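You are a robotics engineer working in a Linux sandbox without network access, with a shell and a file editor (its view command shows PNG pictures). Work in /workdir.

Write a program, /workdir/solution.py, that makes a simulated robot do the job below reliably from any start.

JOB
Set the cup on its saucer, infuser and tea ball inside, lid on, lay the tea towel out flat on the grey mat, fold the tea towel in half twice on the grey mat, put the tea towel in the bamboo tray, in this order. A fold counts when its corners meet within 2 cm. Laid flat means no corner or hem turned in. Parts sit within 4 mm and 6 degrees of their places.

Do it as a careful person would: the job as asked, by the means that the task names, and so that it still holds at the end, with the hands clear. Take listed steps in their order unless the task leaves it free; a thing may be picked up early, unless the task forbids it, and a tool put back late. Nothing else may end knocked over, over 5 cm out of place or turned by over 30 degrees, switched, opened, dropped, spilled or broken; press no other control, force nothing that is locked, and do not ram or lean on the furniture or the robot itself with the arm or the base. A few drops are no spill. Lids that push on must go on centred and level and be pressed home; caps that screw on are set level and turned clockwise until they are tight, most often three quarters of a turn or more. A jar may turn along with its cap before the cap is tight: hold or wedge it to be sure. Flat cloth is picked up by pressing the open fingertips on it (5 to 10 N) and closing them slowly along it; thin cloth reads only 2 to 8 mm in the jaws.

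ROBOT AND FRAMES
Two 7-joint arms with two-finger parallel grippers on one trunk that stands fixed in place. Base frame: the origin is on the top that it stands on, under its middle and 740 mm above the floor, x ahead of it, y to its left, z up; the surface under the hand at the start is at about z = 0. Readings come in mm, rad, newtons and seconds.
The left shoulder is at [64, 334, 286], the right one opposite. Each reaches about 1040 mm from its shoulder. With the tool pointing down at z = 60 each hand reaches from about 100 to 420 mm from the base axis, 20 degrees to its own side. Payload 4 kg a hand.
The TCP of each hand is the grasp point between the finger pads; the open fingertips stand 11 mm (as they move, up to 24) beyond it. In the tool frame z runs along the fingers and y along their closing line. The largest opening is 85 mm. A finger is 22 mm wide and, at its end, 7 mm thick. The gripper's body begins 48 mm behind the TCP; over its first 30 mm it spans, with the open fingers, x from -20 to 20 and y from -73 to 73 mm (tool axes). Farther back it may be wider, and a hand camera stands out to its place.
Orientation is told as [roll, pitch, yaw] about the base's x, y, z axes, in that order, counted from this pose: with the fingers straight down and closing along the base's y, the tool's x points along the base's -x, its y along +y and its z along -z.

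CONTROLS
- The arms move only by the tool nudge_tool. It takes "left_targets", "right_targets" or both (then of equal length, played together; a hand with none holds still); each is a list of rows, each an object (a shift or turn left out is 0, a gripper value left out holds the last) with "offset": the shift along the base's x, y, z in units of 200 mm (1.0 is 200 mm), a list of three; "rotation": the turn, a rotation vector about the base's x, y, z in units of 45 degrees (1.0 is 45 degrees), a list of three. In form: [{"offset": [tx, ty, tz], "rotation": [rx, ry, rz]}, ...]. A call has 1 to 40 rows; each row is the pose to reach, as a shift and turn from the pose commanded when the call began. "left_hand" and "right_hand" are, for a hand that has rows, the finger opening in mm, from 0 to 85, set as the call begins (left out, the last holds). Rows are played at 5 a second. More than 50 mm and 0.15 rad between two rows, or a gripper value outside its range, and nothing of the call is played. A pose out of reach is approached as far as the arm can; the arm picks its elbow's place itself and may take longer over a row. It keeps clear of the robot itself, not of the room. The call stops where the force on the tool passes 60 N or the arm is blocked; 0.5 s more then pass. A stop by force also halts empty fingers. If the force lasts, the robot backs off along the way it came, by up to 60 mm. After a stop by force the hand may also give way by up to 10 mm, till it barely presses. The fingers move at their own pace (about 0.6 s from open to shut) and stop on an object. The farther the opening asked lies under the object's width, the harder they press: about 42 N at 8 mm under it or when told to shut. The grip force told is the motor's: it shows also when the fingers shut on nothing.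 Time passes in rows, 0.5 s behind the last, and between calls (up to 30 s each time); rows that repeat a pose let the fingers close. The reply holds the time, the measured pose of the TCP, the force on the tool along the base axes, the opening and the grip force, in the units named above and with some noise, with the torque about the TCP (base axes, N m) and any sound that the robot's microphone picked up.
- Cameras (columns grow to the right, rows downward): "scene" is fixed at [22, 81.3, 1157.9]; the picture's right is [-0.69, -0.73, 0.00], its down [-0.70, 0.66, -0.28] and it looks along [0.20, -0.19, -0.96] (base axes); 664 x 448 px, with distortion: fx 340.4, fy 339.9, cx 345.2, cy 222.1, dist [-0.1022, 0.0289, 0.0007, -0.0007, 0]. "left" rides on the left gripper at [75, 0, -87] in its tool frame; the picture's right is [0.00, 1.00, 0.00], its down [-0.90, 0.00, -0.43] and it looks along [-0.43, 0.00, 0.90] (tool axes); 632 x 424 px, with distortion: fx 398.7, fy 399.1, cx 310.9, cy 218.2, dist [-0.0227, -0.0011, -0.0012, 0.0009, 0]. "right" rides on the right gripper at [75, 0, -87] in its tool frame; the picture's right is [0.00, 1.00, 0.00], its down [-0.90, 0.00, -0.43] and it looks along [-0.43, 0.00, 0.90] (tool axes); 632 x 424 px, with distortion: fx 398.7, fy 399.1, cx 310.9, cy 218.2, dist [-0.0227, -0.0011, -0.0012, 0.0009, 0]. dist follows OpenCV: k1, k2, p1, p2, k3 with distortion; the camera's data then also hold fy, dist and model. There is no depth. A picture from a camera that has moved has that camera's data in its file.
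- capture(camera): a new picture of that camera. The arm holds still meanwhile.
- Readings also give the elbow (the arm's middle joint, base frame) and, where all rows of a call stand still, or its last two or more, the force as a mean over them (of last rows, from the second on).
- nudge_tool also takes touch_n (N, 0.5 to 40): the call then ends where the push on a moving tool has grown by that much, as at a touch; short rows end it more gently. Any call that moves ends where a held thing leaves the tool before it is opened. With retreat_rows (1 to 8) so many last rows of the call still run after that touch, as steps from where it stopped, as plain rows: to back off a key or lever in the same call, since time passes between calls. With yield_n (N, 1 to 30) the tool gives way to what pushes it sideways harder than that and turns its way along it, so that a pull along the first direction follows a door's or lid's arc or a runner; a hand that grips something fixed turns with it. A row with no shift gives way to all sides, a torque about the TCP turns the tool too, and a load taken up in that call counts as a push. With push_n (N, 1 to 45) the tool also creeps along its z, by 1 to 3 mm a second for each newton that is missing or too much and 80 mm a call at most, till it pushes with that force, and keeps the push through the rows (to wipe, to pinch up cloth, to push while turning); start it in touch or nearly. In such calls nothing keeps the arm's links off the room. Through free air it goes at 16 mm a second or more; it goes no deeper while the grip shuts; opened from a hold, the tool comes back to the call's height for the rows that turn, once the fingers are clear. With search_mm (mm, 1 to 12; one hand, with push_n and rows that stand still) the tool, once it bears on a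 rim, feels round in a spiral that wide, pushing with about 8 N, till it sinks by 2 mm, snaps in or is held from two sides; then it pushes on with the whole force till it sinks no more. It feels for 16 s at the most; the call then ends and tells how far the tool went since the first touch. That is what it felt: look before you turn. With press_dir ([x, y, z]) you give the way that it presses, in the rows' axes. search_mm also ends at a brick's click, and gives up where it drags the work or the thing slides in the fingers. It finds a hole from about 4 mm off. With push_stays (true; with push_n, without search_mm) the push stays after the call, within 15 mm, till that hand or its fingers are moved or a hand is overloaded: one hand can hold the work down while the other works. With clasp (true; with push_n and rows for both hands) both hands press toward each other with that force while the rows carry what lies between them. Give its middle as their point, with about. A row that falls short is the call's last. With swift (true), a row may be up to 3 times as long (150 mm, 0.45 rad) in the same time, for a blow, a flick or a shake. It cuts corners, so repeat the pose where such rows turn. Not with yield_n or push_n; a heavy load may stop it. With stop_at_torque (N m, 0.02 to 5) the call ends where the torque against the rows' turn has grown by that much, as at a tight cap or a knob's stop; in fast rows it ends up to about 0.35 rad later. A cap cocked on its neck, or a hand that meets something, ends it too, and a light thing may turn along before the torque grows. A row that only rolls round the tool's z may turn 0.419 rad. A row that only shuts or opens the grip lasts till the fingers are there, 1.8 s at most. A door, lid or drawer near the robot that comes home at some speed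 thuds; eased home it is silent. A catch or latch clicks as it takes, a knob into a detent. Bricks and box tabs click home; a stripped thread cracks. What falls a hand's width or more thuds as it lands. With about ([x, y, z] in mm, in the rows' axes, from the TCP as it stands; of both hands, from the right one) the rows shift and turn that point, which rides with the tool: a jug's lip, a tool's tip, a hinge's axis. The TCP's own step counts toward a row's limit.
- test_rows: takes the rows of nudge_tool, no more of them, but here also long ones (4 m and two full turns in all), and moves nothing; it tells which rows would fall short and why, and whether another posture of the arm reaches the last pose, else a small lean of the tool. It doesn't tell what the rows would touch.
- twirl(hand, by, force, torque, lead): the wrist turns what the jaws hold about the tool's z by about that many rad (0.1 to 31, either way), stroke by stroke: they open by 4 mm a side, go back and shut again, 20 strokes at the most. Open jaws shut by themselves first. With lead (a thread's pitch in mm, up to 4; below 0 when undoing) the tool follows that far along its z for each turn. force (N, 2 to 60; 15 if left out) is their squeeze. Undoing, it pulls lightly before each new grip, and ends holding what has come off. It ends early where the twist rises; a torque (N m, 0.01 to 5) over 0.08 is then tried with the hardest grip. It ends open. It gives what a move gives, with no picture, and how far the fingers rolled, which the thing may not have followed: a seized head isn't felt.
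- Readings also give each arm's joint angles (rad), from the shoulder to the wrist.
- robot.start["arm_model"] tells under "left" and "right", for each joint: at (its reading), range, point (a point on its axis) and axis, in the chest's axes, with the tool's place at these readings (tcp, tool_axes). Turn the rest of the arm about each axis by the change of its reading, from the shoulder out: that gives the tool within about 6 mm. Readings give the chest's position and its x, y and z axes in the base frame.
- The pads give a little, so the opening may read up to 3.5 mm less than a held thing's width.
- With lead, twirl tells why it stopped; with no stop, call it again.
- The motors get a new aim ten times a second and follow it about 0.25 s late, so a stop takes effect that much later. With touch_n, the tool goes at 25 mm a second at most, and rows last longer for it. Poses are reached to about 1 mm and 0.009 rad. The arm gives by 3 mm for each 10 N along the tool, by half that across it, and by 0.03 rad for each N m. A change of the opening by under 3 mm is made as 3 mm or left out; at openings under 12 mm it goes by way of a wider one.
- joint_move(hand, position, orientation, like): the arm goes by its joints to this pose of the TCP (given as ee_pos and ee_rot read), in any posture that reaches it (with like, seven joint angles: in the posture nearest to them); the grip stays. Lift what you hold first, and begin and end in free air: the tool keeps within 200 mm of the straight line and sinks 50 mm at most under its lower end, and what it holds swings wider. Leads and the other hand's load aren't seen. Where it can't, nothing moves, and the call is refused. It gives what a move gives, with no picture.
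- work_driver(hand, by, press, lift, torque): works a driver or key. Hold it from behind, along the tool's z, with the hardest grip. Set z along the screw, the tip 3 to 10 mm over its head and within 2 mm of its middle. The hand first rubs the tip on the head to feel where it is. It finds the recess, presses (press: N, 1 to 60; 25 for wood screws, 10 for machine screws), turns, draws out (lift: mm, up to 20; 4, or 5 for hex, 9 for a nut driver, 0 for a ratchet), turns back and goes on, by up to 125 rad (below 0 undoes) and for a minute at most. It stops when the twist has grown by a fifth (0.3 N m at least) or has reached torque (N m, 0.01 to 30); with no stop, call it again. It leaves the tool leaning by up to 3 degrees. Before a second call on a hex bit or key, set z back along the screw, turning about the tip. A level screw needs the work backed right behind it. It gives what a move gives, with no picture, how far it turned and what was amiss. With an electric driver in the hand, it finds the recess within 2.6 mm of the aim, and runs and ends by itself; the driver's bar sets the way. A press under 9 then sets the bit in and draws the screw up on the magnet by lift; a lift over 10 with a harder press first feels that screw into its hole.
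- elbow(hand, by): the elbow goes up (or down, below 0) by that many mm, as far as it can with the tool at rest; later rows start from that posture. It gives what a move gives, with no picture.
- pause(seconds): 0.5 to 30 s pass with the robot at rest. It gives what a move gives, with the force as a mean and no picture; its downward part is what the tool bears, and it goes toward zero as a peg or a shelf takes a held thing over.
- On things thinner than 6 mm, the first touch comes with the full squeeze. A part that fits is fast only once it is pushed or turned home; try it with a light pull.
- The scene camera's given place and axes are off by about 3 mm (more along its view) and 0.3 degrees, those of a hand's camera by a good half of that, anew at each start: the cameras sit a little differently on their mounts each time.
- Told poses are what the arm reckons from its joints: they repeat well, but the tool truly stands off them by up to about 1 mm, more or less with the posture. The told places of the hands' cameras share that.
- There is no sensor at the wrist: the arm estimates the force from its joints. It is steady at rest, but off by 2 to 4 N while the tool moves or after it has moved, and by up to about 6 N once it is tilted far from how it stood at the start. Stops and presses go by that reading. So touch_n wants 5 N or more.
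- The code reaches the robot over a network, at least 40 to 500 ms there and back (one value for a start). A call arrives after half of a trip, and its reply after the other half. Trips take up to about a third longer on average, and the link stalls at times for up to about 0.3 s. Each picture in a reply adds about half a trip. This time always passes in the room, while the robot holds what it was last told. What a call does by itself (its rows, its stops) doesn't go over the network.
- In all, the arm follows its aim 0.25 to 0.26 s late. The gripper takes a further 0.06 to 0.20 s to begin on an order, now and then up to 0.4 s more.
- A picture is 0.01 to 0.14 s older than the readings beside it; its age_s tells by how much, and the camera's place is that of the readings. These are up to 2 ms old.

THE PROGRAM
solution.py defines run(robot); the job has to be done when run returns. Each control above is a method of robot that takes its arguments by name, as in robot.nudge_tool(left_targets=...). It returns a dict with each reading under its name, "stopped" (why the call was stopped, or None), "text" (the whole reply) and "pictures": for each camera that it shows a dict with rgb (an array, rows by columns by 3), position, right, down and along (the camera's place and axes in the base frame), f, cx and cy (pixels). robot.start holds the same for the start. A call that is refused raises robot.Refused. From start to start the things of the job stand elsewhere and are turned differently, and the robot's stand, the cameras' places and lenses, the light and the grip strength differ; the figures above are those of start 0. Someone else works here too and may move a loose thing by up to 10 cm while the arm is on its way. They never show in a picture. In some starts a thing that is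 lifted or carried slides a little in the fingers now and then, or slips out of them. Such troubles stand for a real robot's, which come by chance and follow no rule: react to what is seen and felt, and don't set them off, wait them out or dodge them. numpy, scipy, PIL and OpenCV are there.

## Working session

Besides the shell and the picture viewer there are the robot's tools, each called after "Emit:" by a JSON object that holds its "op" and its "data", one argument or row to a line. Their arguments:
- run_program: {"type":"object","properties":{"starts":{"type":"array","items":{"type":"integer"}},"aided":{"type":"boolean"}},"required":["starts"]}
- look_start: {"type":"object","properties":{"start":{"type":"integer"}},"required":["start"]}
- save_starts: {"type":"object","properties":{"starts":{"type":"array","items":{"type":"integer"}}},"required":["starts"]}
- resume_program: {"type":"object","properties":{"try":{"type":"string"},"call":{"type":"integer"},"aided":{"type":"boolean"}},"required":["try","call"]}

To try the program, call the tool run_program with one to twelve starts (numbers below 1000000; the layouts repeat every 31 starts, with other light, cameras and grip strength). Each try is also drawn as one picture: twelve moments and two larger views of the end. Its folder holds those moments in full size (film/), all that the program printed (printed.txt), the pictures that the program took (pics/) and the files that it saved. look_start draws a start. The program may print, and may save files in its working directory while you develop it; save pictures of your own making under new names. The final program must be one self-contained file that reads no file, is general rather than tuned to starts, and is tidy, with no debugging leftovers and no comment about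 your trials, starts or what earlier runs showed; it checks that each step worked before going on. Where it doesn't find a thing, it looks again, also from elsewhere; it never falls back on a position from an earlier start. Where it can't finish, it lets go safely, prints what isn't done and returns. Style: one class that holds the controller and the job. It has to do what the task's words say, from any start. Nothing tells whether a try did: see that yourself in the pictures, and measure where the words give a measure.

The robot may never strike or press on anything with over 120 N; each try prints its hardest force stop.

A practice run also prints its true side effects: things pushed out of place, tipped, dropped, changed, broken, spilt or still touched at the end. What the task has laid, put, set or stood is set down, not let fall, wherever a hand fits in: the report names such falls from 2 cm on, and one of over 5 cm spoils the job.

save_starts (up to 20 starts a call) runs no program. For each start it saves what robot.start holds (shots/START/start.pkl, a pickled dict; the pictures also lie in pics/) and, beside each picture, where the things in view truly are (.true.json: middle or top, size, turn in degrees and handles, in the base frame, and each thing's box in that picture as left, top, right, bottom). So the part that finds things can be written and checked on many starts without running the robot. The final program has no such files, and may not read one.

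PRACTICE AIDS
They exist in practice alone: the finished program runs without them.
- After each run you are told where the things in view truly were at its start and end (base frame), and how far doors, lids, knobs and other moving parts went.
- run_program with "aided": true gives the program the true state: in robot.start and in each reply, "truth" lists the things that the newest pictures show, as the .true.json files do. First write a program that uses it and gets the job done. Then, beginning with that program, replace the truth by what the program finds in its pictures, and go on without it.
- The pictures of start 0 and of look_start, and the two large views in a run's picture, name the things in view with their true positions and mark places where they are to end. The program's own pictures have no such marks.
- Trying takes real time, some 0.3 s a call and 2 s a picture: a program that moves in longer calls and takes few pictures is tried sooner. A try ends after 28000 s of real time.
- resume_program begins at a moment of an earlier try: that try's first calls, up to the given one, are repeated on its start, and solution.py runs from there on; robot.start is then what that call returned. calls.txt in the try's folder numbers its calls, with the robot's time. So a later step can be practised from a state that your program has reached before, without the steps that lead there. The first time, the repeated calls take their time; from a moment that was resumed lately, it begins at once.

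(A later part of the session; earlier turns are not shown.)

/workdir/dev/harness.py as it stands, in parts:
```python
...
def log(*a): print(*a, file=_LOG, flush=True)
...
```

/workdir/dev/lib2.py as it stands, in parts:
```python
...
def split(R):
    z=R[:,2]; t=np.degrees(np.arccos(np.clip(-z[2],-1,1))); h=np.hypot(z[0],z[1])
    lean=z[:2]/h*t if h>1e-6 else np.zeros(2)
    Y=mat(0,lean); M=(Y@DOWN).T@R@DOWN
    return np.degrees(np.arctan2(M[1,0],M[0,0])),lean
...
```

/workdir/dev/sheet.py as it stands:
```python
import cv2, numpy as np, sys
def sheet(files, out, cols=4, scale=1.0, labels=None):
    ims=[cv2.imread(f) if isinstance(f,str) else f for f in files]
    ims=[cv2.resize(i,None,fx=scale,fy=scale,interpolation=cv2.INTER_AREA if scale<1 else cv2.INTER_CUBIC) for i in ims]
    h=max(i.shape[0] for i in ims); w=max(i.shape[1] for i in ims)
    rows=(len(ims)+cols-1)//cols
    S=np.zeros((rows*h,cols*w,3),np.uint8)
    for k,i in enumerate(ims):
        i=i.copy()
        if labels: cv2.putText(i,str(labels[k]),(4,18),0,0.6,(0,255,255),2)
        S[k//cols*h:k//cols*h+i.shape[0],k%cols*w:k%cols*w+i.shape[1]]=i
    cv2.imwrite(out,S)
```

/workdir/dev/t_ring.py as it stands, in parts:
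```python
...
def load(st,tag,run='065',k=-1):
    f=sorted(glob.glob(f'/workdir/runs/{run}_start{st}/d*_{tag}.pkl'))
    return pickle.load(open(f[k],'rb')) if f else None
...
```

```bash
cd /workdir/runs && ls -d 066*; cat 066_start93/log.txt | cut -c1-200 | head -150
```

```text
066_start101
066_start109
066_start110
066_start114
066_start117
066_start123
066_start18
066_start23
066_start24
066_start30
066_start93
066_start96
#1 t=4.7  L[372.6 105.6 440.1] tw197 [-20.   0.] w85.0 F[2 0 1] R[725.2 -32.2 300. ] tw180 [0. 0.] w85.0 F[-1  0  0] E[421. -97. 670.]
#2 cap left [[960, -62, 1], [827, -110, 5], [667, -12, 1], [846, 23, 1]] 0.25 50.0
#3 t=8.2  L[145.6 463.1 240.4] tw180 [-0. -0.] w85.0 F[1 0 1] R[716.3 108.8 398. ] tw191 [-12.  -0.] w85.0 F[-1  1  0] E[395. -91. 677.]
#4 cap right [[960, -62, 1], [827, -110, 5], [667, -12, 1], [846, 23, 1]] 0.25 50.0
#5 t=10.9  L[ 97.7 130.2 329.7] tw237 [-12.   0.] w85.0 F[0 0 1] R[724.8 -32.2 299.8] tw180 [0. 0.] w85.0 F[0 1 0] E[420. -95. 669.]
#6 cap left [[960, -62, 1], [827, -110, 5], [667, -12, 1], [846, 23, 1]] 0.25 50.0
>> find_parts
#7 t=16.3  L[134.1 126.  308.7] tw235 [-12.  -0.] w85.0 F[ 1 -1  1] R[724.6 -31.7 299.9] tw180 [ 0. -0.] w85.0 F[-1  2  0] E[420. -95. 669.]
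#8 cap left [[960, -62, 1], [827, -110, 5], [667, -12, 1], [846, 23, 1]] 0.25 50.0
   see saucer 270 at [ 121.7 -124.7   -0.6] tilt 0.0 match 0.60 err [ 2.7  0.3 -1.1] 0
   see cup 270 at [202.1   7.8   8.6] tilt 0.0 match 0.57 err [ 4.1 -0.2  4.6] 0
   see infuser 270 at [132.6  74.4  -3.8] tilt 0.0 match 0.57 err [ 0.6  2.4 -8.3] 0
   see ball 270 at [201.8 137.8  11.8] tilt 0.0 match 0.81 err [ 3.8 -2.2  7.8] 0
   see lid 270 at [266.9  75.4  10.3] tilt 0.0 match 0.96 err [ 2.9 -0.6  6.3] 0
>> pick_up cup
#9 t=22.8  L[135.2 148.5 104.4] tw231 [10.  0.] w80.5 F[ 0 -1  0]
#10 cap left [[960, -62, 1], [827, -110, 5], [667, -12, 1], [846, 23, 1]] 0.25 50.0
   see cup 30 at [201.5   9.    4.9] tilt 0.0 match 0.48 err [3.5 1.  0.9] 0
#11 t=23.9  L[135.6 148.6  88.8] tw231 [10. -0.] w80.5 F[1 0 2]
#12 t=26.4  L[135.6 148.4  41.7] tw231 [10. -0.] w80.5 F[0 0 2]
#13 t=28.3  L[135.4 148.5  42.1] tw231 [10. -0.] w60.9 F[ 1 -1  2]
>> set_down cup
#14 t=31.4  L[174.3  -2.6  78.9] tw247 [10. -0.] w60.9 F[2 0 1]
>> line_up cup
#15 cap left [[960, -62, 1], [827, -110, 5], [667, -12, 1], [846, 23, 1]] 0.25 50.0
   see saucer 25 at [ 121.4 -124.3    1.2] tilt 0.0 match 0.49 err [2.4 0.7 0.7] 0
   see cup 10 at [ 122.1 -123.5   41.1] tilt 0.3 match 0.21 err [2.1 0.5 0.1] 0
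#16 t=32.8  L[175.   -2.5  60.8] tw247 [10.  0.] w60.9 F[ 0 -1  0]
#17 t=34.8  L[174.3  -3.5  43.1] tw248 [10. -0.] w60.9 F[1 0 2] stopped in row 6 (left hand): the force on the tool changed by as much as was asked; the c
#18 t=36.0  L[174.3  -3.5  43.1] tw248 [10. -0.] w78.0 F[1 0 2]
#19 t=37.0  L[174.6  -3.3  88.4] tw248 [10. -0.] w78.0 F[1 0 1]
>> sits_right cup
#20 t=38.1  L[171.4   2.3 160. ] tw247 [10. -0.] w78.0 F[ 0 -1  2] R[724.6 -31.6 300.9] tw180 [ 0. -0.] w85.0 F[-1  0 -1] E[420. -95. 669.]
#21 t=39.5  L[165.   -7.7 182.6] tw249 [-12.  -0.] w84.7 F[ 2 -1  0] R[724.3 -31.6 299.7] tw180 [ 0. -0.] w85.0 F[-1  0 -1] E[420. -95. 669.]
#22 cap left [[960, -62, 1], [827, -110, 5], [667, -12, 1], [846, 23, 1]] 0.25 50.0
   see saucer 110 at [ 121.  -124.5    0.4] tilt 0.0 match 0.33 err [ 2.   0.5 -0.1] 0
   see cup 12 at [ 120.6 -124.4    5.5] tilt 0.0 match 0.56 err [1.6 0.6 0.5] 0
<< sits_right True
>> pick_up infuser
#23 t=42.4  L[ 43.3 147.3  82.4] tw239 [10.  0.] w78.0 F[1 0 1]
#24 cap left [[960, -62, 1], [827, -110, 5], [667, -12, 1], [846, 23, 1]] 0.25 50.0
   see infuser 30 at [133.8  72.7   3.2] tilt 0.0 match 0.48 err [ 1.8  0.7 -1.3] 0
#25 t=43.5  L[ 44.2 146.5  68. ] tw239 [10.  0.] w78.0 F[ 1 -1  2]
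#26 t=45.2  L[ 43.4 145.6  41. ] tw239 [10.  0.] w78.0 F[ 0 -1  1]
#27 t=47.1  L[ 42.9 145.7  40.9] tw239 [10. -0.] w58.8 F[ 0 -2  2]
>> set_down infuser
#28 t=50.3  L[173.6  -3.  136.9] tw248 [10. -0.] w58.8 F[0 0 0]
>> line_up infuser
#29 cap left [[960, -62, 1], [827, -110, 5], [667, -12, 1], [846, 23, 1]] 0.25 50.0
   see cup 25 at [ 121.7 -124.     6.2] tilt 0.0 match 0.26 err [2.7 1.  1.2] 0
   see infuser 10 at [ 120.3 -123.5  100.1] tilt -0.2 match 0.27 err [ 1.3  0.5 -0.4] 0
#30 t=51.8  L[174.7  -2.2 120.8] tw247 [10.  0.] w58.8 F[ 1 -1  1]
#31 t=54.2  L[174.4  -2.7  94.1] tw247 [10.  0.] w58.8 F[-1  0  1] stopped in row 9 (left hand): the force on the tool changed by as much as was asked; the c
#32 t=55.8  L[173.9  -3.  139. ] tw248 [10.  0.] w58.8 F[ 1 -1  1]
>> line_up infuser
#33 cap left [[960, -62, 1], [827, -110, 5], [667, -12, 1], [846, 23, 1]] 0.25 50.0
   see cup 25 at [ 126.  -124.7    5.3] tilt 0.0 match 0.26 err [2.  0.3 0.3] 0
   see infuser 10 at [ 125.5 -124.8  100.3] tilt 8.7 match 0.26 err [ 2.5  0.2 -2.2] 10
#34 t=57.5  L[180.    0.7 121.8] tw247 [19. -0.] w58.8 F[ 0 -1  1]
#35 t=59.4  L[180.1   0.5 104.4] tw247 [19.  0.] w58.8 F[1 0 2] stopped in row 7 (left hand): the force on the tool changed by as much as was asked; the c
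#36 t=60.8  L[179.7   1.1 140.7] tw247 [19.  0.] w58.8 F[1 0 1]
>> line_up infuser
#37 cap left [[960, -62, 1], [827, -110, 5], [667, -12, 1], [846, 23, 1]] 0.25 50.0
   see cup 25 at [ 126.6 -124.6    6.1] tilt 0.0 match 0.23 err [3.6 0.4 1.1] 0
   see infuser 10 at [ 131.5 -126.2  102.8] tilt 5.4 match 0.28 err [ 1.5  0.8 -1.7] 6
#38 t=62.2  L[179.1  -0.6 121.3] tw247 [24.  0.] w58.8 F[ 1 -1  1]
#39 t=64.0  L[179.3  -0.8 106.2] tw247 [24.  0.] w58.8 F[ 1 -2  2] stopped in row 6 (left hand): the force on the tool changed by as much as was asked; the c
#40 t=65.4  L[178.9   0.3 140.3] tw247 [24.  0.] w58.8 F[ 0 -1  0]
>> line_up infuser
#41 cap left [[960, -62, 1], [827, -110, 5], [667, -12, 1], [846, 23, 1]] 0.25 50.0
   see cup 25 at [ 127.  -124.     5.7] tilt 0.0 match 0.22 err [3.  1.  0.7] 0
   see infuser 10 at [ 127.3 -124.9  102. ] tilt 0.6 match 0.30 err [ 0.3  1.1 -1.5] 1
#42 t=66.8  L[178.2   1.7 120.2] tw247 [25. -0.] w58.8 F[ 2 -1  1]
#43 t=68.8  L[179.1   1.5 104.5] tw247 [24.  0.] w58.8 F[1 0 1] stopped in row 7 (left hand): the force on the tool changed by as much as was asked; the c
#44 t=70.3  L[178.6   2.3 140.4] tw247 [24.  0.] w58.8 F[1 0 0]
>> line_up infuser
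#45 cap left [[960, -62, 1], [827, -110, 5], [667, -12, 1], [846, 23, 1]] 0.25 50.0
   see cup 25 at [ 126.4 -124.     4.7] tilt 0.0 match 0.20 err [ 2.4  1.  -0.3] 0
   see infuser 10 at [ 133.5 -124.8  102.9] tilt 7.4 match 0.26 err [ 2.5  0.2 -1.6] 9
#46 t=71.8  L[175.7  -2.  118.4] tw247 [32. -0.] w58.8 F[ 2 -1  0]
#47 t=73.5  L[177.   -1.8 105.7] tw247 [32. -0.] w58.8 F[ 0 -1  1] stopped in row 6 (left hand): the force on the tool changed by as much as was asked; the c
#48 t=74.9  L[175.9  -1.7 139.5] tw247 [32.  0.] w58.8 F[1 0 0]
>> line_up infuser
#49 cap left [[960, -62, 1], [827, -110, 5], [667, -12, 1], [846, 23, 1]] 0.25 50.0
   see cup 25 at [ 126.3 -124.1    4.6] tilt 0.0 match 0.20 err [ 2.3  0.9 -0.4] 0
   see infuser 10 at [ 126.1 -124.8  101.4] tilt 2.4 match 0.28 err [ 1.1  1.2 -1.1] 2
#50 t=76.4  L[178.8   0.1 119.2] tw246 [34.  0.] w58.8 F[-1  0  1]
#51 t=77.9  L[179.3   0.2 111.2] tw247 [34.  0.] w58.8 F[ 0 -1  2] stopped in row 4 (left hand): the force on the tool changed by as much as was asked; the c
#52 t=79.1  L[178.6   0.5 139.2] tw247 [34.  0.] w58.8 F[1 0 1]
>> line_up infuser
#53 cap left [[960, -62, 1], [827, -110, 5], [667, -12, 1], [846, 23, 1]] 0.25 50.0
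   see cup 25 at [ 125.4 -123.7    3.2] tilt 0.0 match 0.19 err [ 1.4  1.3 -1.8] 0
   see infuser 10 at [ 129.2 -124.5  101.1] tilt 2.4 match 0.25 err [ 0.2  1.5 -1.4] 2
#54 t=80.5  L[175.6  -0.5 117.9] tw247 [36.  0.] w58.8 F[ 2 -1  1]
#55 t=82.2  L[174.7   0.  106.5] tw247 [36.  0.] w58.8 F[ 0 -2  2] stopped in row 5 (left hand): the force on the tool changed by as much as was asked; the c
#56 t=83.7  L[175.4  -0.1 137.3] tw247 [36.  0.] w58.8 F[2 0 0]
>> line_up infuser
#57 cap left [[960, -62, 1], [827, -110, 5], [667, -12, 1], [846, 23, 1]] 0.25 50.0
   see cup 25 at [ 126.1 -124.2    4.5] tilt 0.0 match 0.21 err [ 2.1  0.8 -0.5] 0
   see infuser 10 at [ 125.1 -122.2   99.4] tilt 0.0 match 0.24 err [-0.9  2.8 -1.1] 0
#58 t=85.2  L[178.   -2.5 119.3] tw247 [36.  0.] w58.8 F[1 0 1]
#59 t=86.9  L[178.6  -2.9 106.2] tw247 [36.  0.] w58.8 F[ 1 -1  1] stopped in row 6 (left hand): the force on the tool changed by as much as was asked; the c
#60 t=88.3  L[177.9  -2.3 139.1] tw247 [36. -0.] w58.8 F[ 1 -2  0]
!! trouble the infuser does not go onto the cup
>> put_back infuser
#61 t=91.6  L[ 43.3 146.2  60.7] tw239 [36.  0.] w58.8 F[1 0 1]
#62 t=93.5  L[ 42.8 145.6  41.3] tw239 [36. -0.] w58.8 F[0 0 2] stopped in row 7 (left hand): the force on the tool changed by as much as was asked; the c
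#63 t=94.5  L[ 42.8 145.6  41.2] tw239 [36. -0.] w76.6 F[0 0 1]
#64 t=95.3  L[ 42.6 145.6  86.6] tw239 [36. -0.] w76.6 F[1 0 1]
>> find_parts
#65 t=96.4  L[ 42.7 145.8 159.7] tw239 [36. -0.] w76.6 F[1 0 0] R[724.6 -31.6 299.9] tw180 [ 0. -0.] w85.0 F[-1  0 -1] E[420. -95. 669.]
#66 t=99.1  L[133.6 125.  308.5] tw235 [-12.  -0.] w85.0 F[1 0 1] R[724.5 -31.6 300. ] tw180 [ 0. -0.] w85.0 F[-1  0 -1] E[420. -95. 669.]
#67 cap left [[960, -62, 1], [827, -110, 5], [667, -12, 1], [846, 23, 1]] 0.25 50.0
   see saucer 270 at [ 124.7 -125.3   -1.9] tilt 0.0 match 0.50 err [ 2.7 -0.3 -2.4] 0
   see infuser 270 at [137.8  74.   -2.3] tilt 0.0 match 0.56 err [ 0.8  2.  -6.8] 0
   see ball 270 at [201.7 138.3  10.7] tilt 0.0 match 0.81 err [ 3.7 -1.7  6.7] 0
   see lid 270 at [267.   75.4  10.2] tilt 0.0 match 0.96 err [ 3.  -0.6  6.2] 0
>> pick_up infuser
#68 t=104.6  L[ 47.2 149.9  84.2] tw238 [10.  0.] w78.4 F[ 1 -1  1]
#69 cap left [[960, -62, 1], [827, -110, 5], [667, -12, 1], [846, 23, 1]] 0.25 50.0
   see infuser 30 at [138.4  72.7   2.6] tilt 0.0 match 0.47 err [ 1.4  0.7 -1.9] 0
#70 t=105.7  L[ 47.2 148.6  67.9] tw238 [10. -0.] w78.4 F[ 2 -1  1]
#71 t=107.4  L[ 47.4 150.5  40.6] tw238 [10.  0.] w78.4 F[1 0 1]
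#72 t=109.3  L[ 47.3 150.2  41. ] tw238 [10.  0.] w58.8 F[1 0 2]
>> set_down infuser
#73 t=113.2  L[176.6   1.7 137.7] tw247 [10.  0.] w58.8 F[ 1 -1  0]
>> line_up infuser
#74 cap left [[960, -62, 1], [827, -110, 5], [667, -12, 1], [846, 23, 1]] 0.25 50.0
   see cup 25 at [ 126.1 -124.7    5.2] tilt 0.0 match 0.27 err [2.1 0.3 0.2] 0
   see infuser 10 at [ 124.7 -121.9  100.6] tilt -0.2 match 0.30 err [0.7 1.1 0.1] 0
#75 t=114.7  L[179.4   0.4 119.1] tw247 [10.  0.] w58.8 F[ 0 -1  1]
#76 t=118.2  L[179.8  -0.1  73.9] tw247 [10.  0.] w58.8 F[0 0 2] stopped in row 13 (left hand): the force on the tool changed by as much as was asked; the 
#77 t=119.4  L[180.3   0.6  73.9] tw247 [10.  0.] w76.6 F[ 0 -1  1]
#78 t=120.2  L[179.8   0.9 119.1] tw247 [9. 0.] w76.6 F[0 0 0]
>> sits_right infuser
#79 t=121.0  L[177.4   5.3 159.7] tw246 [9. 0.] w76.6 F[ 1 -2  0] R[724.5 -31.6 299.9] tw180 [ 0. -0.] w85.0 F[-1  0 -1] E[420. -95. 669.]
#80 t=122.4  L[168.7  -4.2 182.4] tw248 [-12.  -0.] w85.0 F[ 1 -2  0] R[724.4 -31.6 299.8] tw180 [ 0. -0.] w85.0 F[-1  0 -1] E[420. -95. 669.]
#81 cap left [[960, -62, 1], [827, -110, 5], [667, -12, 1], [846, 23, 1]] 0.25 50.0
   see saucer 110 at [ 123.9 -125.     1.2] tilt 0.0 match 0.34 err [ 1.9 -0.   0.7] 0
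   see infuser 12 at [ 127.8 -125.8   41. ] tilt 0.0 match 0.47 err [2.8 0.2 4.5] 0
<< sits_right True
>> pick_up ball
#82 t=125.7  L[ 42.1 243.2  58.7] tw218 [10.  0.] w44.1 F[1 0 2]
#83 cap left [[960, -62, 1], [827, -110, 5], [667, -12, 1], [846, 23, 1]] 0.25 50.0
   see ball 30 at [203.4 140.2   9. ] tilt 0.0 match 0.62 err [5.4 0.2 5. ] 0
#84 t=126.7  L[ 42.1 240.3  42. ] tw219 [10. -0.] w44.1 F[ 1  0 -1]
#85 t=128.5  L[ 41.2 241.8  13.4] tw218 [10. -0.] w44.1 F[ 0 -1  1]
#86 t=129.9  L[ 41.5 241.8  13.4] tw218 [10.  0.] w23.1 F[ 0 -1  1]
>> set_down ball
#87 t=134.1  L[175.5  -0.6 120.6] tw247 [10.  0.] w22.8 F[ 1 -2  1]
```

```bash
cd /workdir/dev && cat > t_bias.py <<'E'
import re,glob,sys,numpy as np
np.set_printoptions(precision=1,suppress=True)
D={}
num=lambda s:np.array([float(x) for x in s.split()])
for f in sorted(glob.glob(f'../runs/{sys.argv[1]}_start*/log.txt')):
    L=open(f).read().split('\n'); st=f.split('start')[1].split('/')[0]
    for i,l in enumerate(L):
        for key in ('line_up','sits_right'):
          if l.startswith('>> '+key):
            n=l.split()[-1]; S=[x for x in L[i+1:i+8] if x.startswith('   see')][:2]
            if len(S)<2: continue
            E=[num(re.search(r'err \[(.*?)\]',x).group(1)) for x in S]
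            M=[float(re.search(r'match (\S+)',x).group(1)) for x in S]
            T=[float(re.search(r'tilt (\S+)',x).group(1)) for x in S]
            if key=='line_up' and not L[i-1].startswith('#') or key=='line_up' and '>> set_down' not in L[i-2]: continue
            D.setdefault((key,n),[]).append((st,E[0],E[1],M,T[1]))
for k,v in D.items():
    d=np.array([b-a for _,a,b,_,_ in v])
    print(k,'base',np.mean([a for _,a,*_ in v],0),'diff(held-base) mean',d.mean(0),'sd',d.std(0),'match min',np.min([m for *_,m,_ in v],0).round(2).tolist())
    print('    dx',d[:,0]); print('    dy',d[:,1]); print('    dz',d[:,2])
E
python3 t_bias.py 066
```

```text
('line_up', 'cup') base [ 1.1 -0.5  0.5] diff(held-base) mean [-0.5  0.4 -0.2] sd [0.5 0.5 0.4] match min [0.33, 0.2]
    dx [-0.2 -0.7 -0.9 -1.1 -0.7 -0.6 -0.7  0.5 -1.2  0.  -0.3 -0.5]
    dy [ 0.4  0.3  0.  -0.4  0.4 -0.1  0.6  0.1  1.3  0.9 -0.2  1. ]
    dz [ 0.1 -0.9  0.4 -0.5  0.2 -0.3 -0.2 -0.8  0.   0.  -0.6 -0.3]
('sits_right', 'cup') base [ 0.4 -0.2  0. ] diff(held-base) mean [-0.6  0.2  0.3] sd [0.5 0.3 0.7] match min [0.3, 0.52]
    dx [-1.2 -0.1  0.2 -0.7 -1.  -0.6 -1.1  0.6 -1.1 -0.4 -0.4 -0.8]
    dy [ 0.6  0.3 -0.2  0.   0.3  0.5  0.   0.1  0.4 -0.2  0.1  0.9]
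    dz [-0.7  0.1  1.8  0.8 -0.3 -0.3 -0.4  1.  -0.1  0.9  0.6  0.5]
('line_up', 'infuser') base [ 0.6 -0.2  0.5] diff(held-base) mean [-1.   0.3 -0.7] sd [0.8 0.5 0.7] match min [0.22, 0.24]
    dx [-0.4 -1.4 -0.8 -1.   0.6 -2.5 -0.4 -0.7 -0.6 -2.4 -1.4 -1.4 -0.8]
    dy [-0.5 -0.3  0.5 -0.2  0.3  0.7  0.4  0.5  1.1  1.  -0.5  0.8  0.6]
    dz [ 0.8 -0.6 -0.3 -0.6 -1.2 -1.3 -0.6 -1.6  0.4 -1.2 -1.6 -0.1 -1.2]
('sits_right', 'infuser') base [ 0.4 -0.2  0.2] diff(held-base) mean [ 0.5 -0.1  2.2] sd [0.6 0.4 1.7] match min [0.31, 0.37]
    dx [-0.6  1.   0.2  0.5 -0.2  1.6  0.3  1.1 -0.1  0.6  0.9  0.1]
    dy [-0.3  0.1 -0.5 -0.7 -0.7  0.1 -0.3  0.3 -0.2  0.1  0.2  0.8]
    dz [-2.3  5.1  2.6  1.7  1.3  2.1  1.7  1.5  3.1  2.8  3.8  3.5]
('line_up', 'ball') base [ 0.2 -0.  -0.2] diff(held-base) mean [-1.2  0.1 -0.7] sd [0.7 0.5 0.9] match min [0.22, 0.24]
    dx [-1.6 -2.1 -1.2 -2.  -0.6 -1.4 -1.3 -1.7  0.5 -0.5 -1.3 -0.6]
    dy [-1.   0.   0.4  0.2  0.5 -0.3 -0.3  0.2  0.2  0.6  0.4  0.9]
    dz [ 0.6 -2.4 -0.6 -0.6 -0.1  0.2 -0.9 -1.6  0.5 -0.4 -0.8 -1.7]
('sits_right', 'ball') base [ 0.4 -0.1  0.1] diff(held-base) mean [-0.6 -0.2 -3.3] sd [0.5 0.4 3.1] match min [0.3, 0.43]
    dx [-1.6 -0.2 -0.8 -0.9 -0.3  0.3 -0.4 -0.7 -1.2 -0.1 -0.3 -1. ]
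    dy [-0.8  0.2  0.6 -0.7 -0.8 -0.6  0.1  0.  -0.2 -0.1  0.3  0.1]
    dz [-2.4 -3.4 -6.  -3.6 -1.4 -2.2  4.9 -8.7 -3.4 -2.5 -4.5 -5.9]
('line_up', 'lid') base [ 1.1 -0.2  1.6] diff(held-base) mean [-0.6 -0.1 -1. ] sd [0.6 0.5 1.2] match min [0.13, 0.21]
    dx [-0.7 -0.7 -1.3  0.3  0.  -0.9 -1.4 -1.3 -0.6  0.1 -1.2  0.1]
    dy [ 0.1 -0.6  0.2 -0.4  0.5 -0.9 -0.3 -0.1  0.6  0.6 -0.2 -0.7]
    dz [-0.3 -0.7 -1.4  0.6 -1.1 -3.3 -3.4 -0.3 -1.2 -0.3 -0.9 -0.2]
('sits_right', 'lid') base [ 0.3 -0.2  0.3] diff(held-base) mean [ 0.4 -0.2  2.8] sd [0.4 0.4 1. ] match min [0.3, 0.74]
    dx [ 0.7  0.7  0.7  0.1  0.  -0.1  0.1  0.5  0.1  1.4  0.5  0.6]
    dy [ 0.3  0.2 -0.6 -0.6  0.  -0.7 -0.7 -0.3  0.   0.   0.   0.4]
    dz [2.4 1.8 5.4 2.7 2.3 1.9 2.8 1.7 2.4 3.8 3.4 3.6]
```

```bash
cd /workdir/runs && grep -n -B12 -A25 "left the tool\|trouble" 066_start114/log.txt | cut -c1-220 | head -120
```

```text
35-#22 cap left [[873, -98, 1], [781, -59, 1], [617, -13, 1], [780, 22, 1]] 0.24 67.0
36-   see saucer 110 at [ 110.6 -117.4   -1.1] tilt 0.0 match 0.32 err [-0.4 -1.4 -1.6] 0
37-   see cup 12 at [ 110.9 -117.4    4.2] tilt 0.0 match 0.52 err [-1.1 -1.4 -0.8] 0
38-<< sits_right True
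39->> pick_up infuser
40-#23 t=45.9  L[-12.1 150.4  82.7] tw230 [10. -0.] w78.0 F[0 1 0]
41-#24 cap left [[873, -98, 1], [781, -59, 1], [617, -13, 1], [780, 22, 1]] 0.24 67.0
42-   see infuser 30 at [ 98.1 114.3   3.1] tilt 0.0 match 0.35 err [ 0.1 -1.7 -1.4] 0
43-#25 t=47.4  L[-10.4 150.2  68.5] tw230 [10. -0.] w78.0 F[0 0 0]
44-#26 t=49.2  L[-12.1 150.2  40.4] tw230 [10. -0.] w78.0 F[ 1  1 -1]
45-#27 t=51.3  L[-12.  150.2  40.7] tw230 [10.  0.] w56.8 F[ 1  1 -1]
46->> set_down infuser
47:#28 t=53.5  L[ 77.8 127.5  92.3] tw224 [10.  0.] w0.0 F[ 1  0 -2] stopped in row 7 (left hand): the held thing left the tool; the commanded pose is now the 
48:!! trouble stopped in row 7 (left hand): the held thing left the tool; the commanded pose is now the measured one
49->> put_back infuser
50-#29 t=55.1  L[ 78.  127.5  92.3] tw224 [10. -0.] w76.4 F[ 1  0 -2]
51-#30 t=56.1  L[ 77.6 127.1 137.8] tw224 [10.  0.] w76.4 F[ 1  0 -1]
52->> find_parts
53-#31 t=57.1  L[ 78.1 127.6 159.8] tw224 [10.  0.] w76.4 F[ 1  1 -1] R[724.7 -32.4 300. ] tw180 [-0.  0.] w85.3 F[1 0 0] E[ 429. -135.  674.]
54-#32 t=58.9  L[ 78.4 126.5 310.1] tw239 [-12.   0.] w85.3 F[0 0 0] R[724.7 -32.4 299.9] tw180 [-0.  0.] w85.3 F[1 0 0] E[ 429. -135.  674.]
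55-#33 cap left [[873, -98, 1], [781, -59, 1], [617, -13, 1], [780, 22, 1]] 0.24 67.0
56-   see saucer 270 at [ 110.7 -118.5   -4.8] tilt 0.0 match 0.47 err [-0.3 -2.5 -5.3] 0
57-   see infuser 270 at [130.4  60.5   7.8] tilt 0.0 match 0.56 err [ 0.4 -2.5  3.3] 0
58-   see ball 270 at [165.9 177.3  11.8] tilt 0.0 match 0.79 err [-0.1 -4.7  7.8] 0
59-   see lid 270 at [228.9 113.3  10.1] tilt 0.0 match 0.95 err [-2.1 -2.7  6.1] 0
60->> pick_up infuser
61-#34 t=64.2  L[ 48.6 135.2  82.2] tw240 [10. -0.] w78.4 F[ 1  0 -1]
62-#35 cap left [[873, -98, 1], [781, -59, 1], [617, -13, 1], [780, 22, 1]] 0.24 67.0
63-   see infuser 30 at [129.6  61.6   2.6] tilt 0.0 match 0.41 err [-0.4 -1.4 -1.9] 0
64-#36 t=65.7  L[ 48.5 135.5  67.9] tw241 [10.  0.] w78.4 F[0 1 0]
65-#37 t=67.6  L[ 49.2 135.2  41.1] tw240 [10. -0.] w78.4 F[ 0  1 -1]
66-#38 t=69.7  L[ 49.  135.1  41.1] tw240 [10. -0.] w58.8 F[0 1 0]
67->> set_down infuser
68-#39 t=73.1  L[161.4  -4.5 138. ] tw248 [10. -0.] w58.8 F[ 1  1 -2]
69->> line_up infuser
70-#40 cap left [[873, -98, 1], [781, -59, 1], [617, -13, 1], [780, 22, 1]] 0.24 67.0
71-   see cup 25 at [ 111.8 -117.5    5.4] tilt 0.0 match 0.24 err [-0.2 -1.5  0.4] 0
72-   see infuser 10 at [ 109.8 -118.7  100.3] tilt -0.9 match 0.24 err [-1.2 -1.7 -0.2] 1
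73-#41 t=74.9  L[161.4  -2.  119.9] tw248 [ 9. -0.] w58.8 F[ 1  0 -2]
```

```bash
cd /workdir/dev && cat > t_bias2.py <<'E'
import re,glob,sys,numpy as np
np.set_printoptions(precision=1,suppress=True,linewidth=200)
num=lambda s:np.array([float(x) for x in s.split()])
D={}
for f in sorted(glob.glob(f'../runs/{sys.argv[1]}_start*/log.txt')):
    L=open(f).read().split('\n'); st=f.split('start')[1].split('/')[0]; out=[]; s0=None
    for i,l in enumerate(L):
        if l.startswith('>> sits_right'):
            n=l.split()[-1]; S=[x for x in L[i+1:i+8] if x.startswith('   see')][:2]
            T=[num(re.search(r'at \[(.*?)\]',x).group(1))-num(re.search(r'err \[(.*?)\]',x).group(1)) for x in S]
            if s0 is None: s0=T[0]
            out.append(f"{n} {(T[1]-T[0])[:2]} z{T[1][2]:.1f} t{S[1].split()[-1]} s{(T[0]-s0)[:2]}"); D.setdefault(n,[]).append((T[1]-T[0])[:2])
    print(st,' | '.join(out))
for n,v in D.items(): print(n,np.mean(v,0),np.std(v,0))
E
python3 t_bias2.py 066; python3 - <<'E'
import json,glob
for x in json.load(open(glob.glob('/workdir/shots/0/pics/*scene.true.json')[0])).get('things',[]) if isinstance(json.load(open(glob.glob('/workdir/shots/0/pics/*scene.true.json')[0])),dict) else json.load(open(glob.glob('/workdir/shots/0/pics/*scene.true.json')[0])): print(x)
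E
```

```text
101 cup [ 1. -1.] z5.0 t0 s[0. 0.] | infuser [ 1. -1.] z36.5 t0 s[0. 0.] | ball [5. 7.] z42.0 t62 s[0. 0.] | lid [ 1. -1.] z79.0 t0 s[0. 0.]
109 cup [1. 0.] z5.0 t0 s[0. 0.] | infuser [ 2. -1.] z36.5 t0 s[0. 0.] | ball [ 3. -5.] z42.0 t0 s[0. 0.] | lid [ 2. -1.] z79.0 t0 s[0. 0.]
110 cup [ 1. -1.] z5.0 t0 s[0. 0.] | infuser [ 2. -1.] z36.5 t0 s[0. 0.] | ball [-4.  3.] z42.0 t47 s[0. 0.] | lid [ 3. -2.] z79.0 t0 s[0. 0.]
114 cup [1. 0.] z5.0 t0 s[0. 0.] | infuser [1. 0.] z36.5 t0 s[0. 0.] | ball [5. 0.] z42.0 t47 s[0. 0.] | lid [3. 1.] z79.0 t0 s[0. 0.]
117 cup [1. 0.] z5.0 t0 s[0. 0.] | infuser [2. 0.] z36.5 t0 s[0. 0.] | ball [-3. -7.] z42.0 t73 s[0. 0.] | lid [ 3. -1.] z79.0 t0 s[0. 0.]
123 cup [ 0. -1.] z5.0 t0 s[0. 0.] | infuser [ 1. -1.] z36.5 t0 s[1. 0.] | ball [0. 8.] z43.0 t71 s[1. 0.] | lid [ 4. -1.] z79.0 t0 s[1. 0.]
18 cup [1. 1.] z5.0 t0 s[0. 0.] | infuser [0. 1.] z36.5 t0 s[0. 0.] | ball [4. 8.] z42.0 t68 s[0. 0.] | lid [2. 1.] z79.0 t0 s[0. 0.]
23 cup [ 0. -1.] z5.0 t0 s[0. 0.] | infuser [ 0. -2.] z36.5 t0 s[0. 0.] | ball [ 2. -4.] z42.0 t0 s[0. 0.] | lid [ 1. -1.] z79.0 t0 s[0. 0.]
24 cup [ 1. -1.] z5.0 t0 s[0. 0.] | infuser [ 1. -1.] z36.5 t0 s[ 0. -1.] | ball [3. 2.] z42.0 t0 s[ 0. -1.] | lid [ 1. -2.] z79.0 t0 s[ 0. -1.]
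30 cup [ 1. -1.] z5.0 t0 s[0. 0.] | infuser [ 1. -1.] z36.5 t0 s[ 2. -1.] | ball [5. 6.] z42.0 t75 s[ 2. -1.] | lid [ 1. -1.] z79.0 t0 s[ 2. -1.]
93 cup [0. 0.] z5.0 t0 s[0. 0.] | infuser [ 3. -1.] z36.5 t0 s[3. 0.] | ball [ 2. -5.] z42.0 t0 s[3. 0.] | lid [ 4. -1.] z79.0 t0 s[3. 0.]
96 cup [ 1. -1.] z5.0 t0 s[0. 0.] | infuser [ 2. -2.] z36.5 t0 s[0. 0.] | ball [-8. -4.] z43.0 t45 s[0. 0.] | lid [ 2. -2.] z79.0 t0 s[0. 0.]
cup [ 0.8 -0.5] [0.4 0.6]
infuser [ 1.3 -0.8] [0.8 0.8]
ball [1.2 0.8] [4.  5.4]
lid [ 2.2 -0.9] [1.1 1. ]
{'name': 'wooden saucer', 'centre': [119.0, -125.0, 8.0], 'size': [104.0, 104.0, 15.0], 'yaw': -147.0, 'tilt': 0, 'foot_top_z': [0.0, 15.0], 'box': [357, 241, 387, 271]}
{'name': 'tall tea cup', 'centre': [198.0, 8.0, 39.0], 'size': [61.0, 59.0, 70.0], 'yaw': 46.0, 'tilt': 0, 'foot_top_z': [4.0, 74.0], 'box': [317, 253, 336, 274]}
{'name': 'tea infuser', 'centre': [132.0, 72.0, 29.0], 'size': [59.0, 59.0, 49.0], 'yaw': 46.0, 'tilt': 0, 'foot_top_z': [4.0, 53.0], 'box': [317, 283, 335, 301]}
{'name': 'tea ball', 'centre': [198.0, 140.0, 16.0], 'size': [26.0, 26.0, 24.0], 'yaw': 46.0, 'tilt': 0, 'foot_top_z': [4.0, 28.0], 'box': [295, 288, 303, 296]}
{'name': 'tea cup lid', 'centre': [264.0, 76.0, 19.0], 'size': [60.0, 60.0, 30.0], 'yaw': 46.0, 'tilt': 0, 'foot_top_z': [4.0, 34.0], 'box': [291, 257, 309, 274]}
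{'name': 'tea towel', 'centre': [538.0, -618.0, 17.0], 'corners': [[484.0, -469.0, 12.0], [453.0, -575.0, 8.0], [635.0, -722.0, 1.0], [646.0, -701.0, 17.0]], 'top_z': 50.0, 'own_corners': [[635.0, -722.0, 1.0], [507.0, -663.0, 5.0], [463.0, -480.0, 1.0], [614.0, -582.0, 1.0]], 'lies_open': 0.25, 'box': [364, 71, 401, 130]}
{'name': 'grey mat', 'top': [301.0, -223.0, 0.0], 'size': [860.0, 540.0], 'yaw': 135.0}
{'name': 'towel basket', 'top': [657.0, -372.0, 4.0], 'size': [224.0, 224.0], 'yaw': 135.0}
{'name': 'bamboo tray', 'centre': [657.0, -372.0, 14.0], 'size': [240.0, 240.0, 28.0], 'yaw': 135.0, 'tilt': 0, 'foot_top_z': [0.0, 28.0], 'box': [288, 86, 352, 142]}
```

```bash
cd /workdir/dev && cat ../runs/062_start1/log.txt | cut -c1-230; cat ../runs/062_start1/printed.txt; ls ../runs/062_start1/pics; cat pics.py; cat ../runs/063_start1/printed.txt
```

```text
site [396.4 128.4   0. ]
#1 t=176.3  L[377.3 214.  339.5] tw186 [-20.  -0.] w85.1 F[-1 -1 -1] R[726.1 -31.3 299.7] tw180 [0. 0.] w85.1 F[0 1 0] E[ 448. -171.  669.]
#2 cap left [[250, 286, 2], [543, 286, 1], [547, 283, 1], [250, 286, 1]] 0.51 10.0
   seen 1 whole True area 0.487 [([548, 286], 0.75), ([248, 289], 0.77), ([249, 109], 0.49), ([544, 110], 0.54)]
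#3 t=180.3  L[146.7 457.2 240.6] tw180 [-0.  0.] w85.1 F[0 0 1]
#4 t=183.4  R[396.4 118.6 151.2] tw201 [-8.  0.] w37.1 F[2 1 0] E[ 359. -155.  697.]
#5 t=185.1 joint_move R[396.3 118.5 151.2] tw201 [-8. -0.] w37.1 F[0 1 0] E[ 339. -148.  700.] [-0.103, 0.188, -0.518, 2.18, 0.066, 0.665, 0.33]
#6 t=186.7  R[397.  118.3  13.6] tw202 [-8.  0.] w37.1 F[ 0 -1  0] E[399. -13. 647.]
#7 t=188.4  R[396.8 119.5   1.5] tw201 [-8. -0.] w37.1 F[ 0 -1  1] E[402.   1. 638.] stopped in row 5 (right hand): the force on the tool changed by as much as was asked; the 
#8 t=190.9  R[397.1 120.9   2.6] tw201 [-8.  0.] w3.2 F[2 0 7] E[401.   1. 639.]
#9 t=192.9  R[396.1 117.4  88.7] tw202 [-8.  0.] w3.2 F[ 1  0 -2] E[379. -98. 683.]
#10 t=196.7  L[396.1 256.6  24.3] tw272 [12.  0.] w49.9 F[-1 -1 -1]
#11 cap left [[276, 239, 2], [516, 239, 1], [520, 235, 1], [277, 239, 1]] 0.35 104.0
#12 cap scene [[276, 239, 2], [516, 239, 1], [520, 235, 1], [277, 239, 1]] 0.35 104.0
([[276, 239, 2], [516, 239, 1], [520, 235, 1], [277, 239, 1]], 0.35, 104.0)
#13 t=199.8  L[396.7 257.2  24.2] tw272 [12.  0.] w4.5 F[ 0 -2 -1]
#14 t=203.1  L[526.1 262.4 134.1] tw271 [12. 17.] w4.5 F[ 1 -1 -1] R[526.4 119.8 157.9] tw219 [-8. 17.] w3.2 F[-1  2 -1] E[ 347. -132.  696.]
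#15 cap scene [[494, 269, 30], [516, 255, 28], [515, 251, 18], [506, 258, 18]] 0.09 174.0
#16 cap left [[494, 269, 30], [516, 255, 28], [515, 251, 18], [505, 259, 18]] 0.09 174.0
#17 t=209.3  L[305.6 262.8  11.6] tw271 [12. 35.] w4.5 F[ 0 -2  1] R[281.6 117.9  10.5] tw181 [-8. 35.] w3.2 F[0 1 0] E[154.  75. 589.]
#18 cap scene [[402, 279, 5], [408, 276, 6], [417, 274, 3], [416, 268, 5]] 0.24 39.0
#19 cap left [[402, 279, 5], [408, 276, 6], [417, 274, 3], [416, 268, 5]] 0.24 39.0
#20 t=212.6  L[305.  263.5  11.2] tw271 [12. 35.] w19.2 F[ 0 -2  1] R[281.8 117.8  10.7] tw181 [-8. 35.] w20.3 F[0 1 0] E[154.  75. 589.]
#21 t=214.1  L[270.1 275.5  58. ] tw270 [12. 35.] w19.5 F[ 0 -2  0] R[247.4 110.5  59.6] tw175 [-8. 35.] w20.3 F[ 1  2 -1] E[166.  36. 623.]
#22 t=215.7  L[270.  275.5 160.5] tw270 [12. 35.] w19.5 F[ 0 -1 -2] R[247.6 109.9 160.3] tw175 [-8. 35.] w20.3 F[ 1  1 -1] E[221. -43. 676.]
#23 t=219.7  L[334.  190.9 209.6] tw189 [-20.   0.] w85.1 F[ 0 -1 -1] R[726.5 -31.8 299.4] tw180 [ 0. -0.] w85.1 F[1 2 1] E[ 425. -105.  670.]
#24 cap left [[407, 281, 3], [416, 277, 4], [423, 274, 3], [421, 269, 5]] 0.26 18.0
   seen 2 whole True area 0.243 [([423, 276], 0.68), ([270, 287], 0.35), ([414, 104], 0.53)]
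real 194
w 4.5 3.2
([[494, 269, 30], [516, 255, 28], [515, 251, 18], [506, 258, 18]], 0.09, 174.0)
([[402, 279, 5], [408, 276, 6], [417, 274, 3], [416, 268, 5]], 0.24, 39.0)
('spread 19 3d 19', [[407, 281, 3], [416, 277, 4], [423, 274, 3], [421, 269, 5]]) [155.  177.2] 18.0
097_left.json
097_left.png
099_left.json
099_left.png
110_left.json
110_left.png
111_scene.json
111_scene.png
114_scene.json
114_scene.png
115_left.json
115_left.png
117_scene.json
117_scene.png
118_left.json
118_left.png
123_left.json
123_left.png
import sys,glob
from sheet import sheet
run=sys.argv[1]; 
d=glob.glob(f'/workdir/runs/{run}*')[0]
fs=sorted(glob.glob(d+'/pics/*.png'))
sel=sys.argv[2] if len(sys.argv)>2 else 'all'
if sel=='all': fs=[f for f in fs if '/000_' not in f]
elif sel in('left','right','scene'): fs=[f for f in fs if '/000_' not in f and sel in f]
elif '-' in sel:
    a,b=map(int,sel.split('-')); fs=[f for f in fs if a<=int(f.split('/')[-1][:3])<=b]
else: fs=[f for n in sel.split(',') for f in fs if int(f.split('/')[-1][:3])==int(n)]
cols=int(sys.argv[3]) if len(sys.argv)>3 else 3
sc=float(sys.argv[4]) if len(sys.argv)>4 else 1.0
sheet(fs,'/workdir/dev/o.png',cols,sc,[f.split('/')[-1][:-4] for f in fs])
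([[294, 221, 2], [498, 222, 1], [501, 218, 1], [295, 221, 1]], 0.27, 129.0)
w 3.5 3.2 ([[305, 228, 2], [490, 224, 1], [493, 220, 1], [307, 228, 1]], 0.24, 129.0)
([[505, 246, 29], [573, 218, 31], [556, 218, 26], [538, 235, 20]], 0.08, 177.0)
([[402, 261, 9], [415, 233, 28], [410, 221, 14], [414, 231, 13]], 0.2, 46.0)
('spread 37 3d 38', [[405, 261, 6], [417, 235, 24], [411, 224, 11], [415, 234, 10]]) [159.6 172.3] 41.0
```

```bash
cd /workdir/dev && python3 pics.py 062 99,110,115,118,123 3 0.9
```

```text
(no output)
```

View /workdir/dev/o.png

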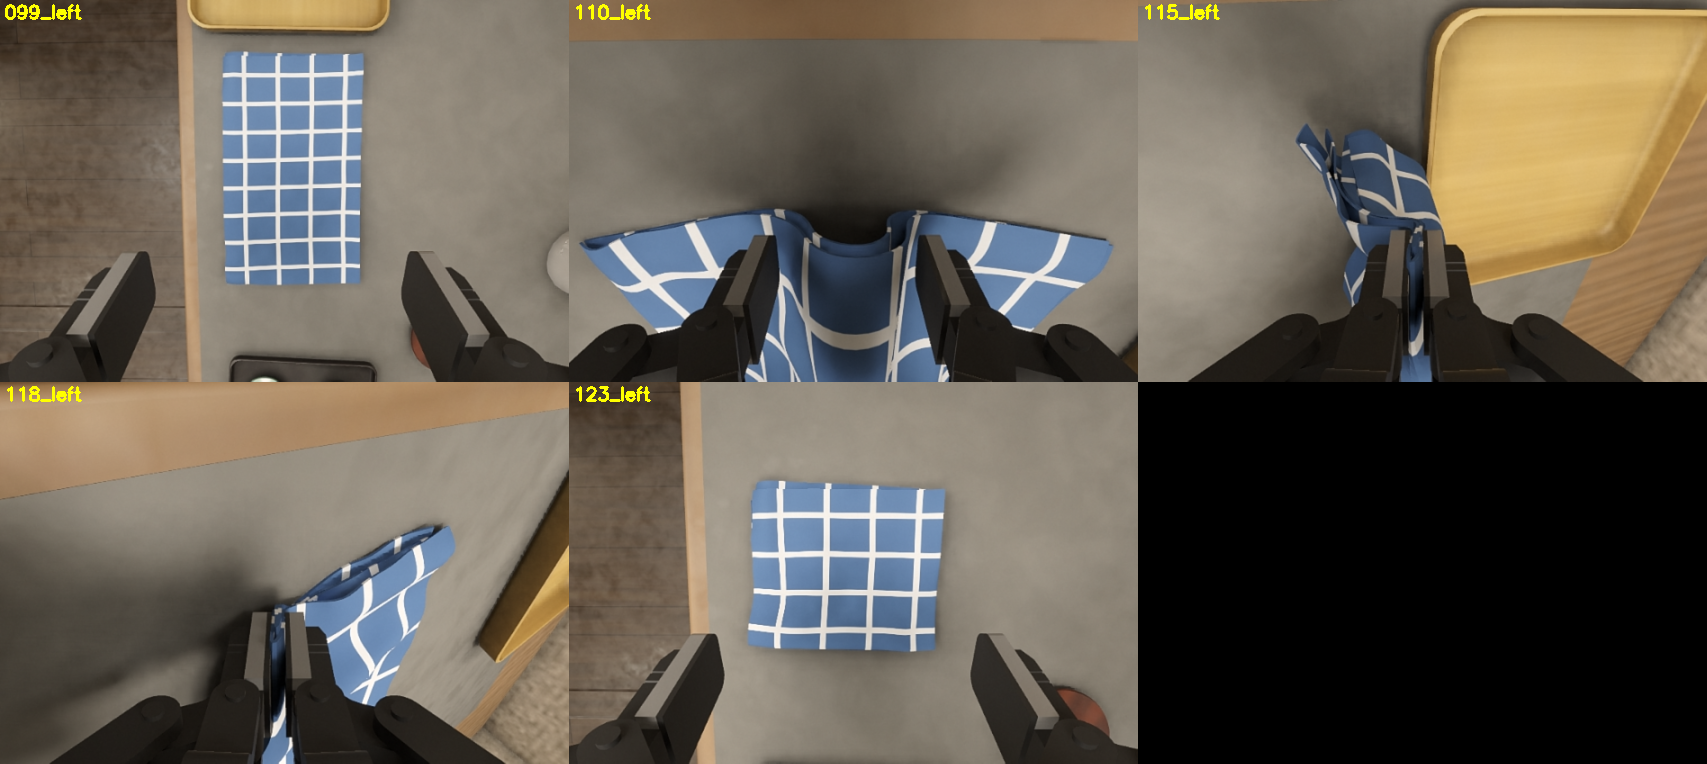

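```bash
cd /workdir/dev && cat > t_px.py <<'E'
import json,sys,numpy as np,cv2
Q=np.sqrt(.5)
def UV(p): return np.array([Q*(p[0]-p[1]),Q*(p[0]+p[1]),p[2]])
def load(f):
    j=json.load(open(f.replace('.png','.json'))); return j
def hit(j,c,r,z):
    d=np.array(j['along'])+np.array(j['right'])*(c-j['cx'])/j['f']+np.array(j['down'])*(r-j['cy'])/j['f']
    p=np.array(j['position']); return UV(p+d*(z-p[2])/d[2]).round()
if __name__=='__main__':
    f='../runs/062_start1/pics/110_left.png'; j=load(f); print(j)
    for n,c,r,zs in (('L corner',15,270,[2]),('R corner',603,268,[2]),('L foot',232,232,[2,8]),('R foot',380,235,[2,8]),('crest outer',316,285,[40,50,60]),('crest inner',316,270,[30,40,50])):
        print(n,[hit(j,c,r,z) for z in zs])
    cv2.imwrite('o.png',cv2.resize(cv2.imread(f)[200:424,150:480],None,fx=4,fy=4,interpolation=cv2.INTER_CUBIC))
E
python3 t_px.py
```

```text
{'position': [530.1, -29.7, 118.1], 'right': [0.7081, -0.7061, 0.0032], 'down': [-0.5624, -0.5613, 0.6071], 'along': [-0.4268, -0.4317, -0.7946], 'f': 398.7, 'cx': 310.9, 'cy': 218.2, 'fy': 399.1, 'dist': [-0.0227, -0.0011, -0.0012, 0.0009, 0], 'model': 'radial', 'age_s': 0.021}
L corner [array([276., 239.,   2.])]
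R corner [array([515., 240.,   2.])]
L foot [array([367., 259.,   2.]), array([368., 264.,   8.])]
R foot [array([423., 257.,   2.]), array([421., 262.,   8.])]
crest outer [array([398., 270.,  40.]), array([397., 281.,  50.]), array([397., 292.,  60.])]
crest inner [array([398., 266.,  30.]), array([398., 276.,  40.]), array([397., 286.,  50.])]
```

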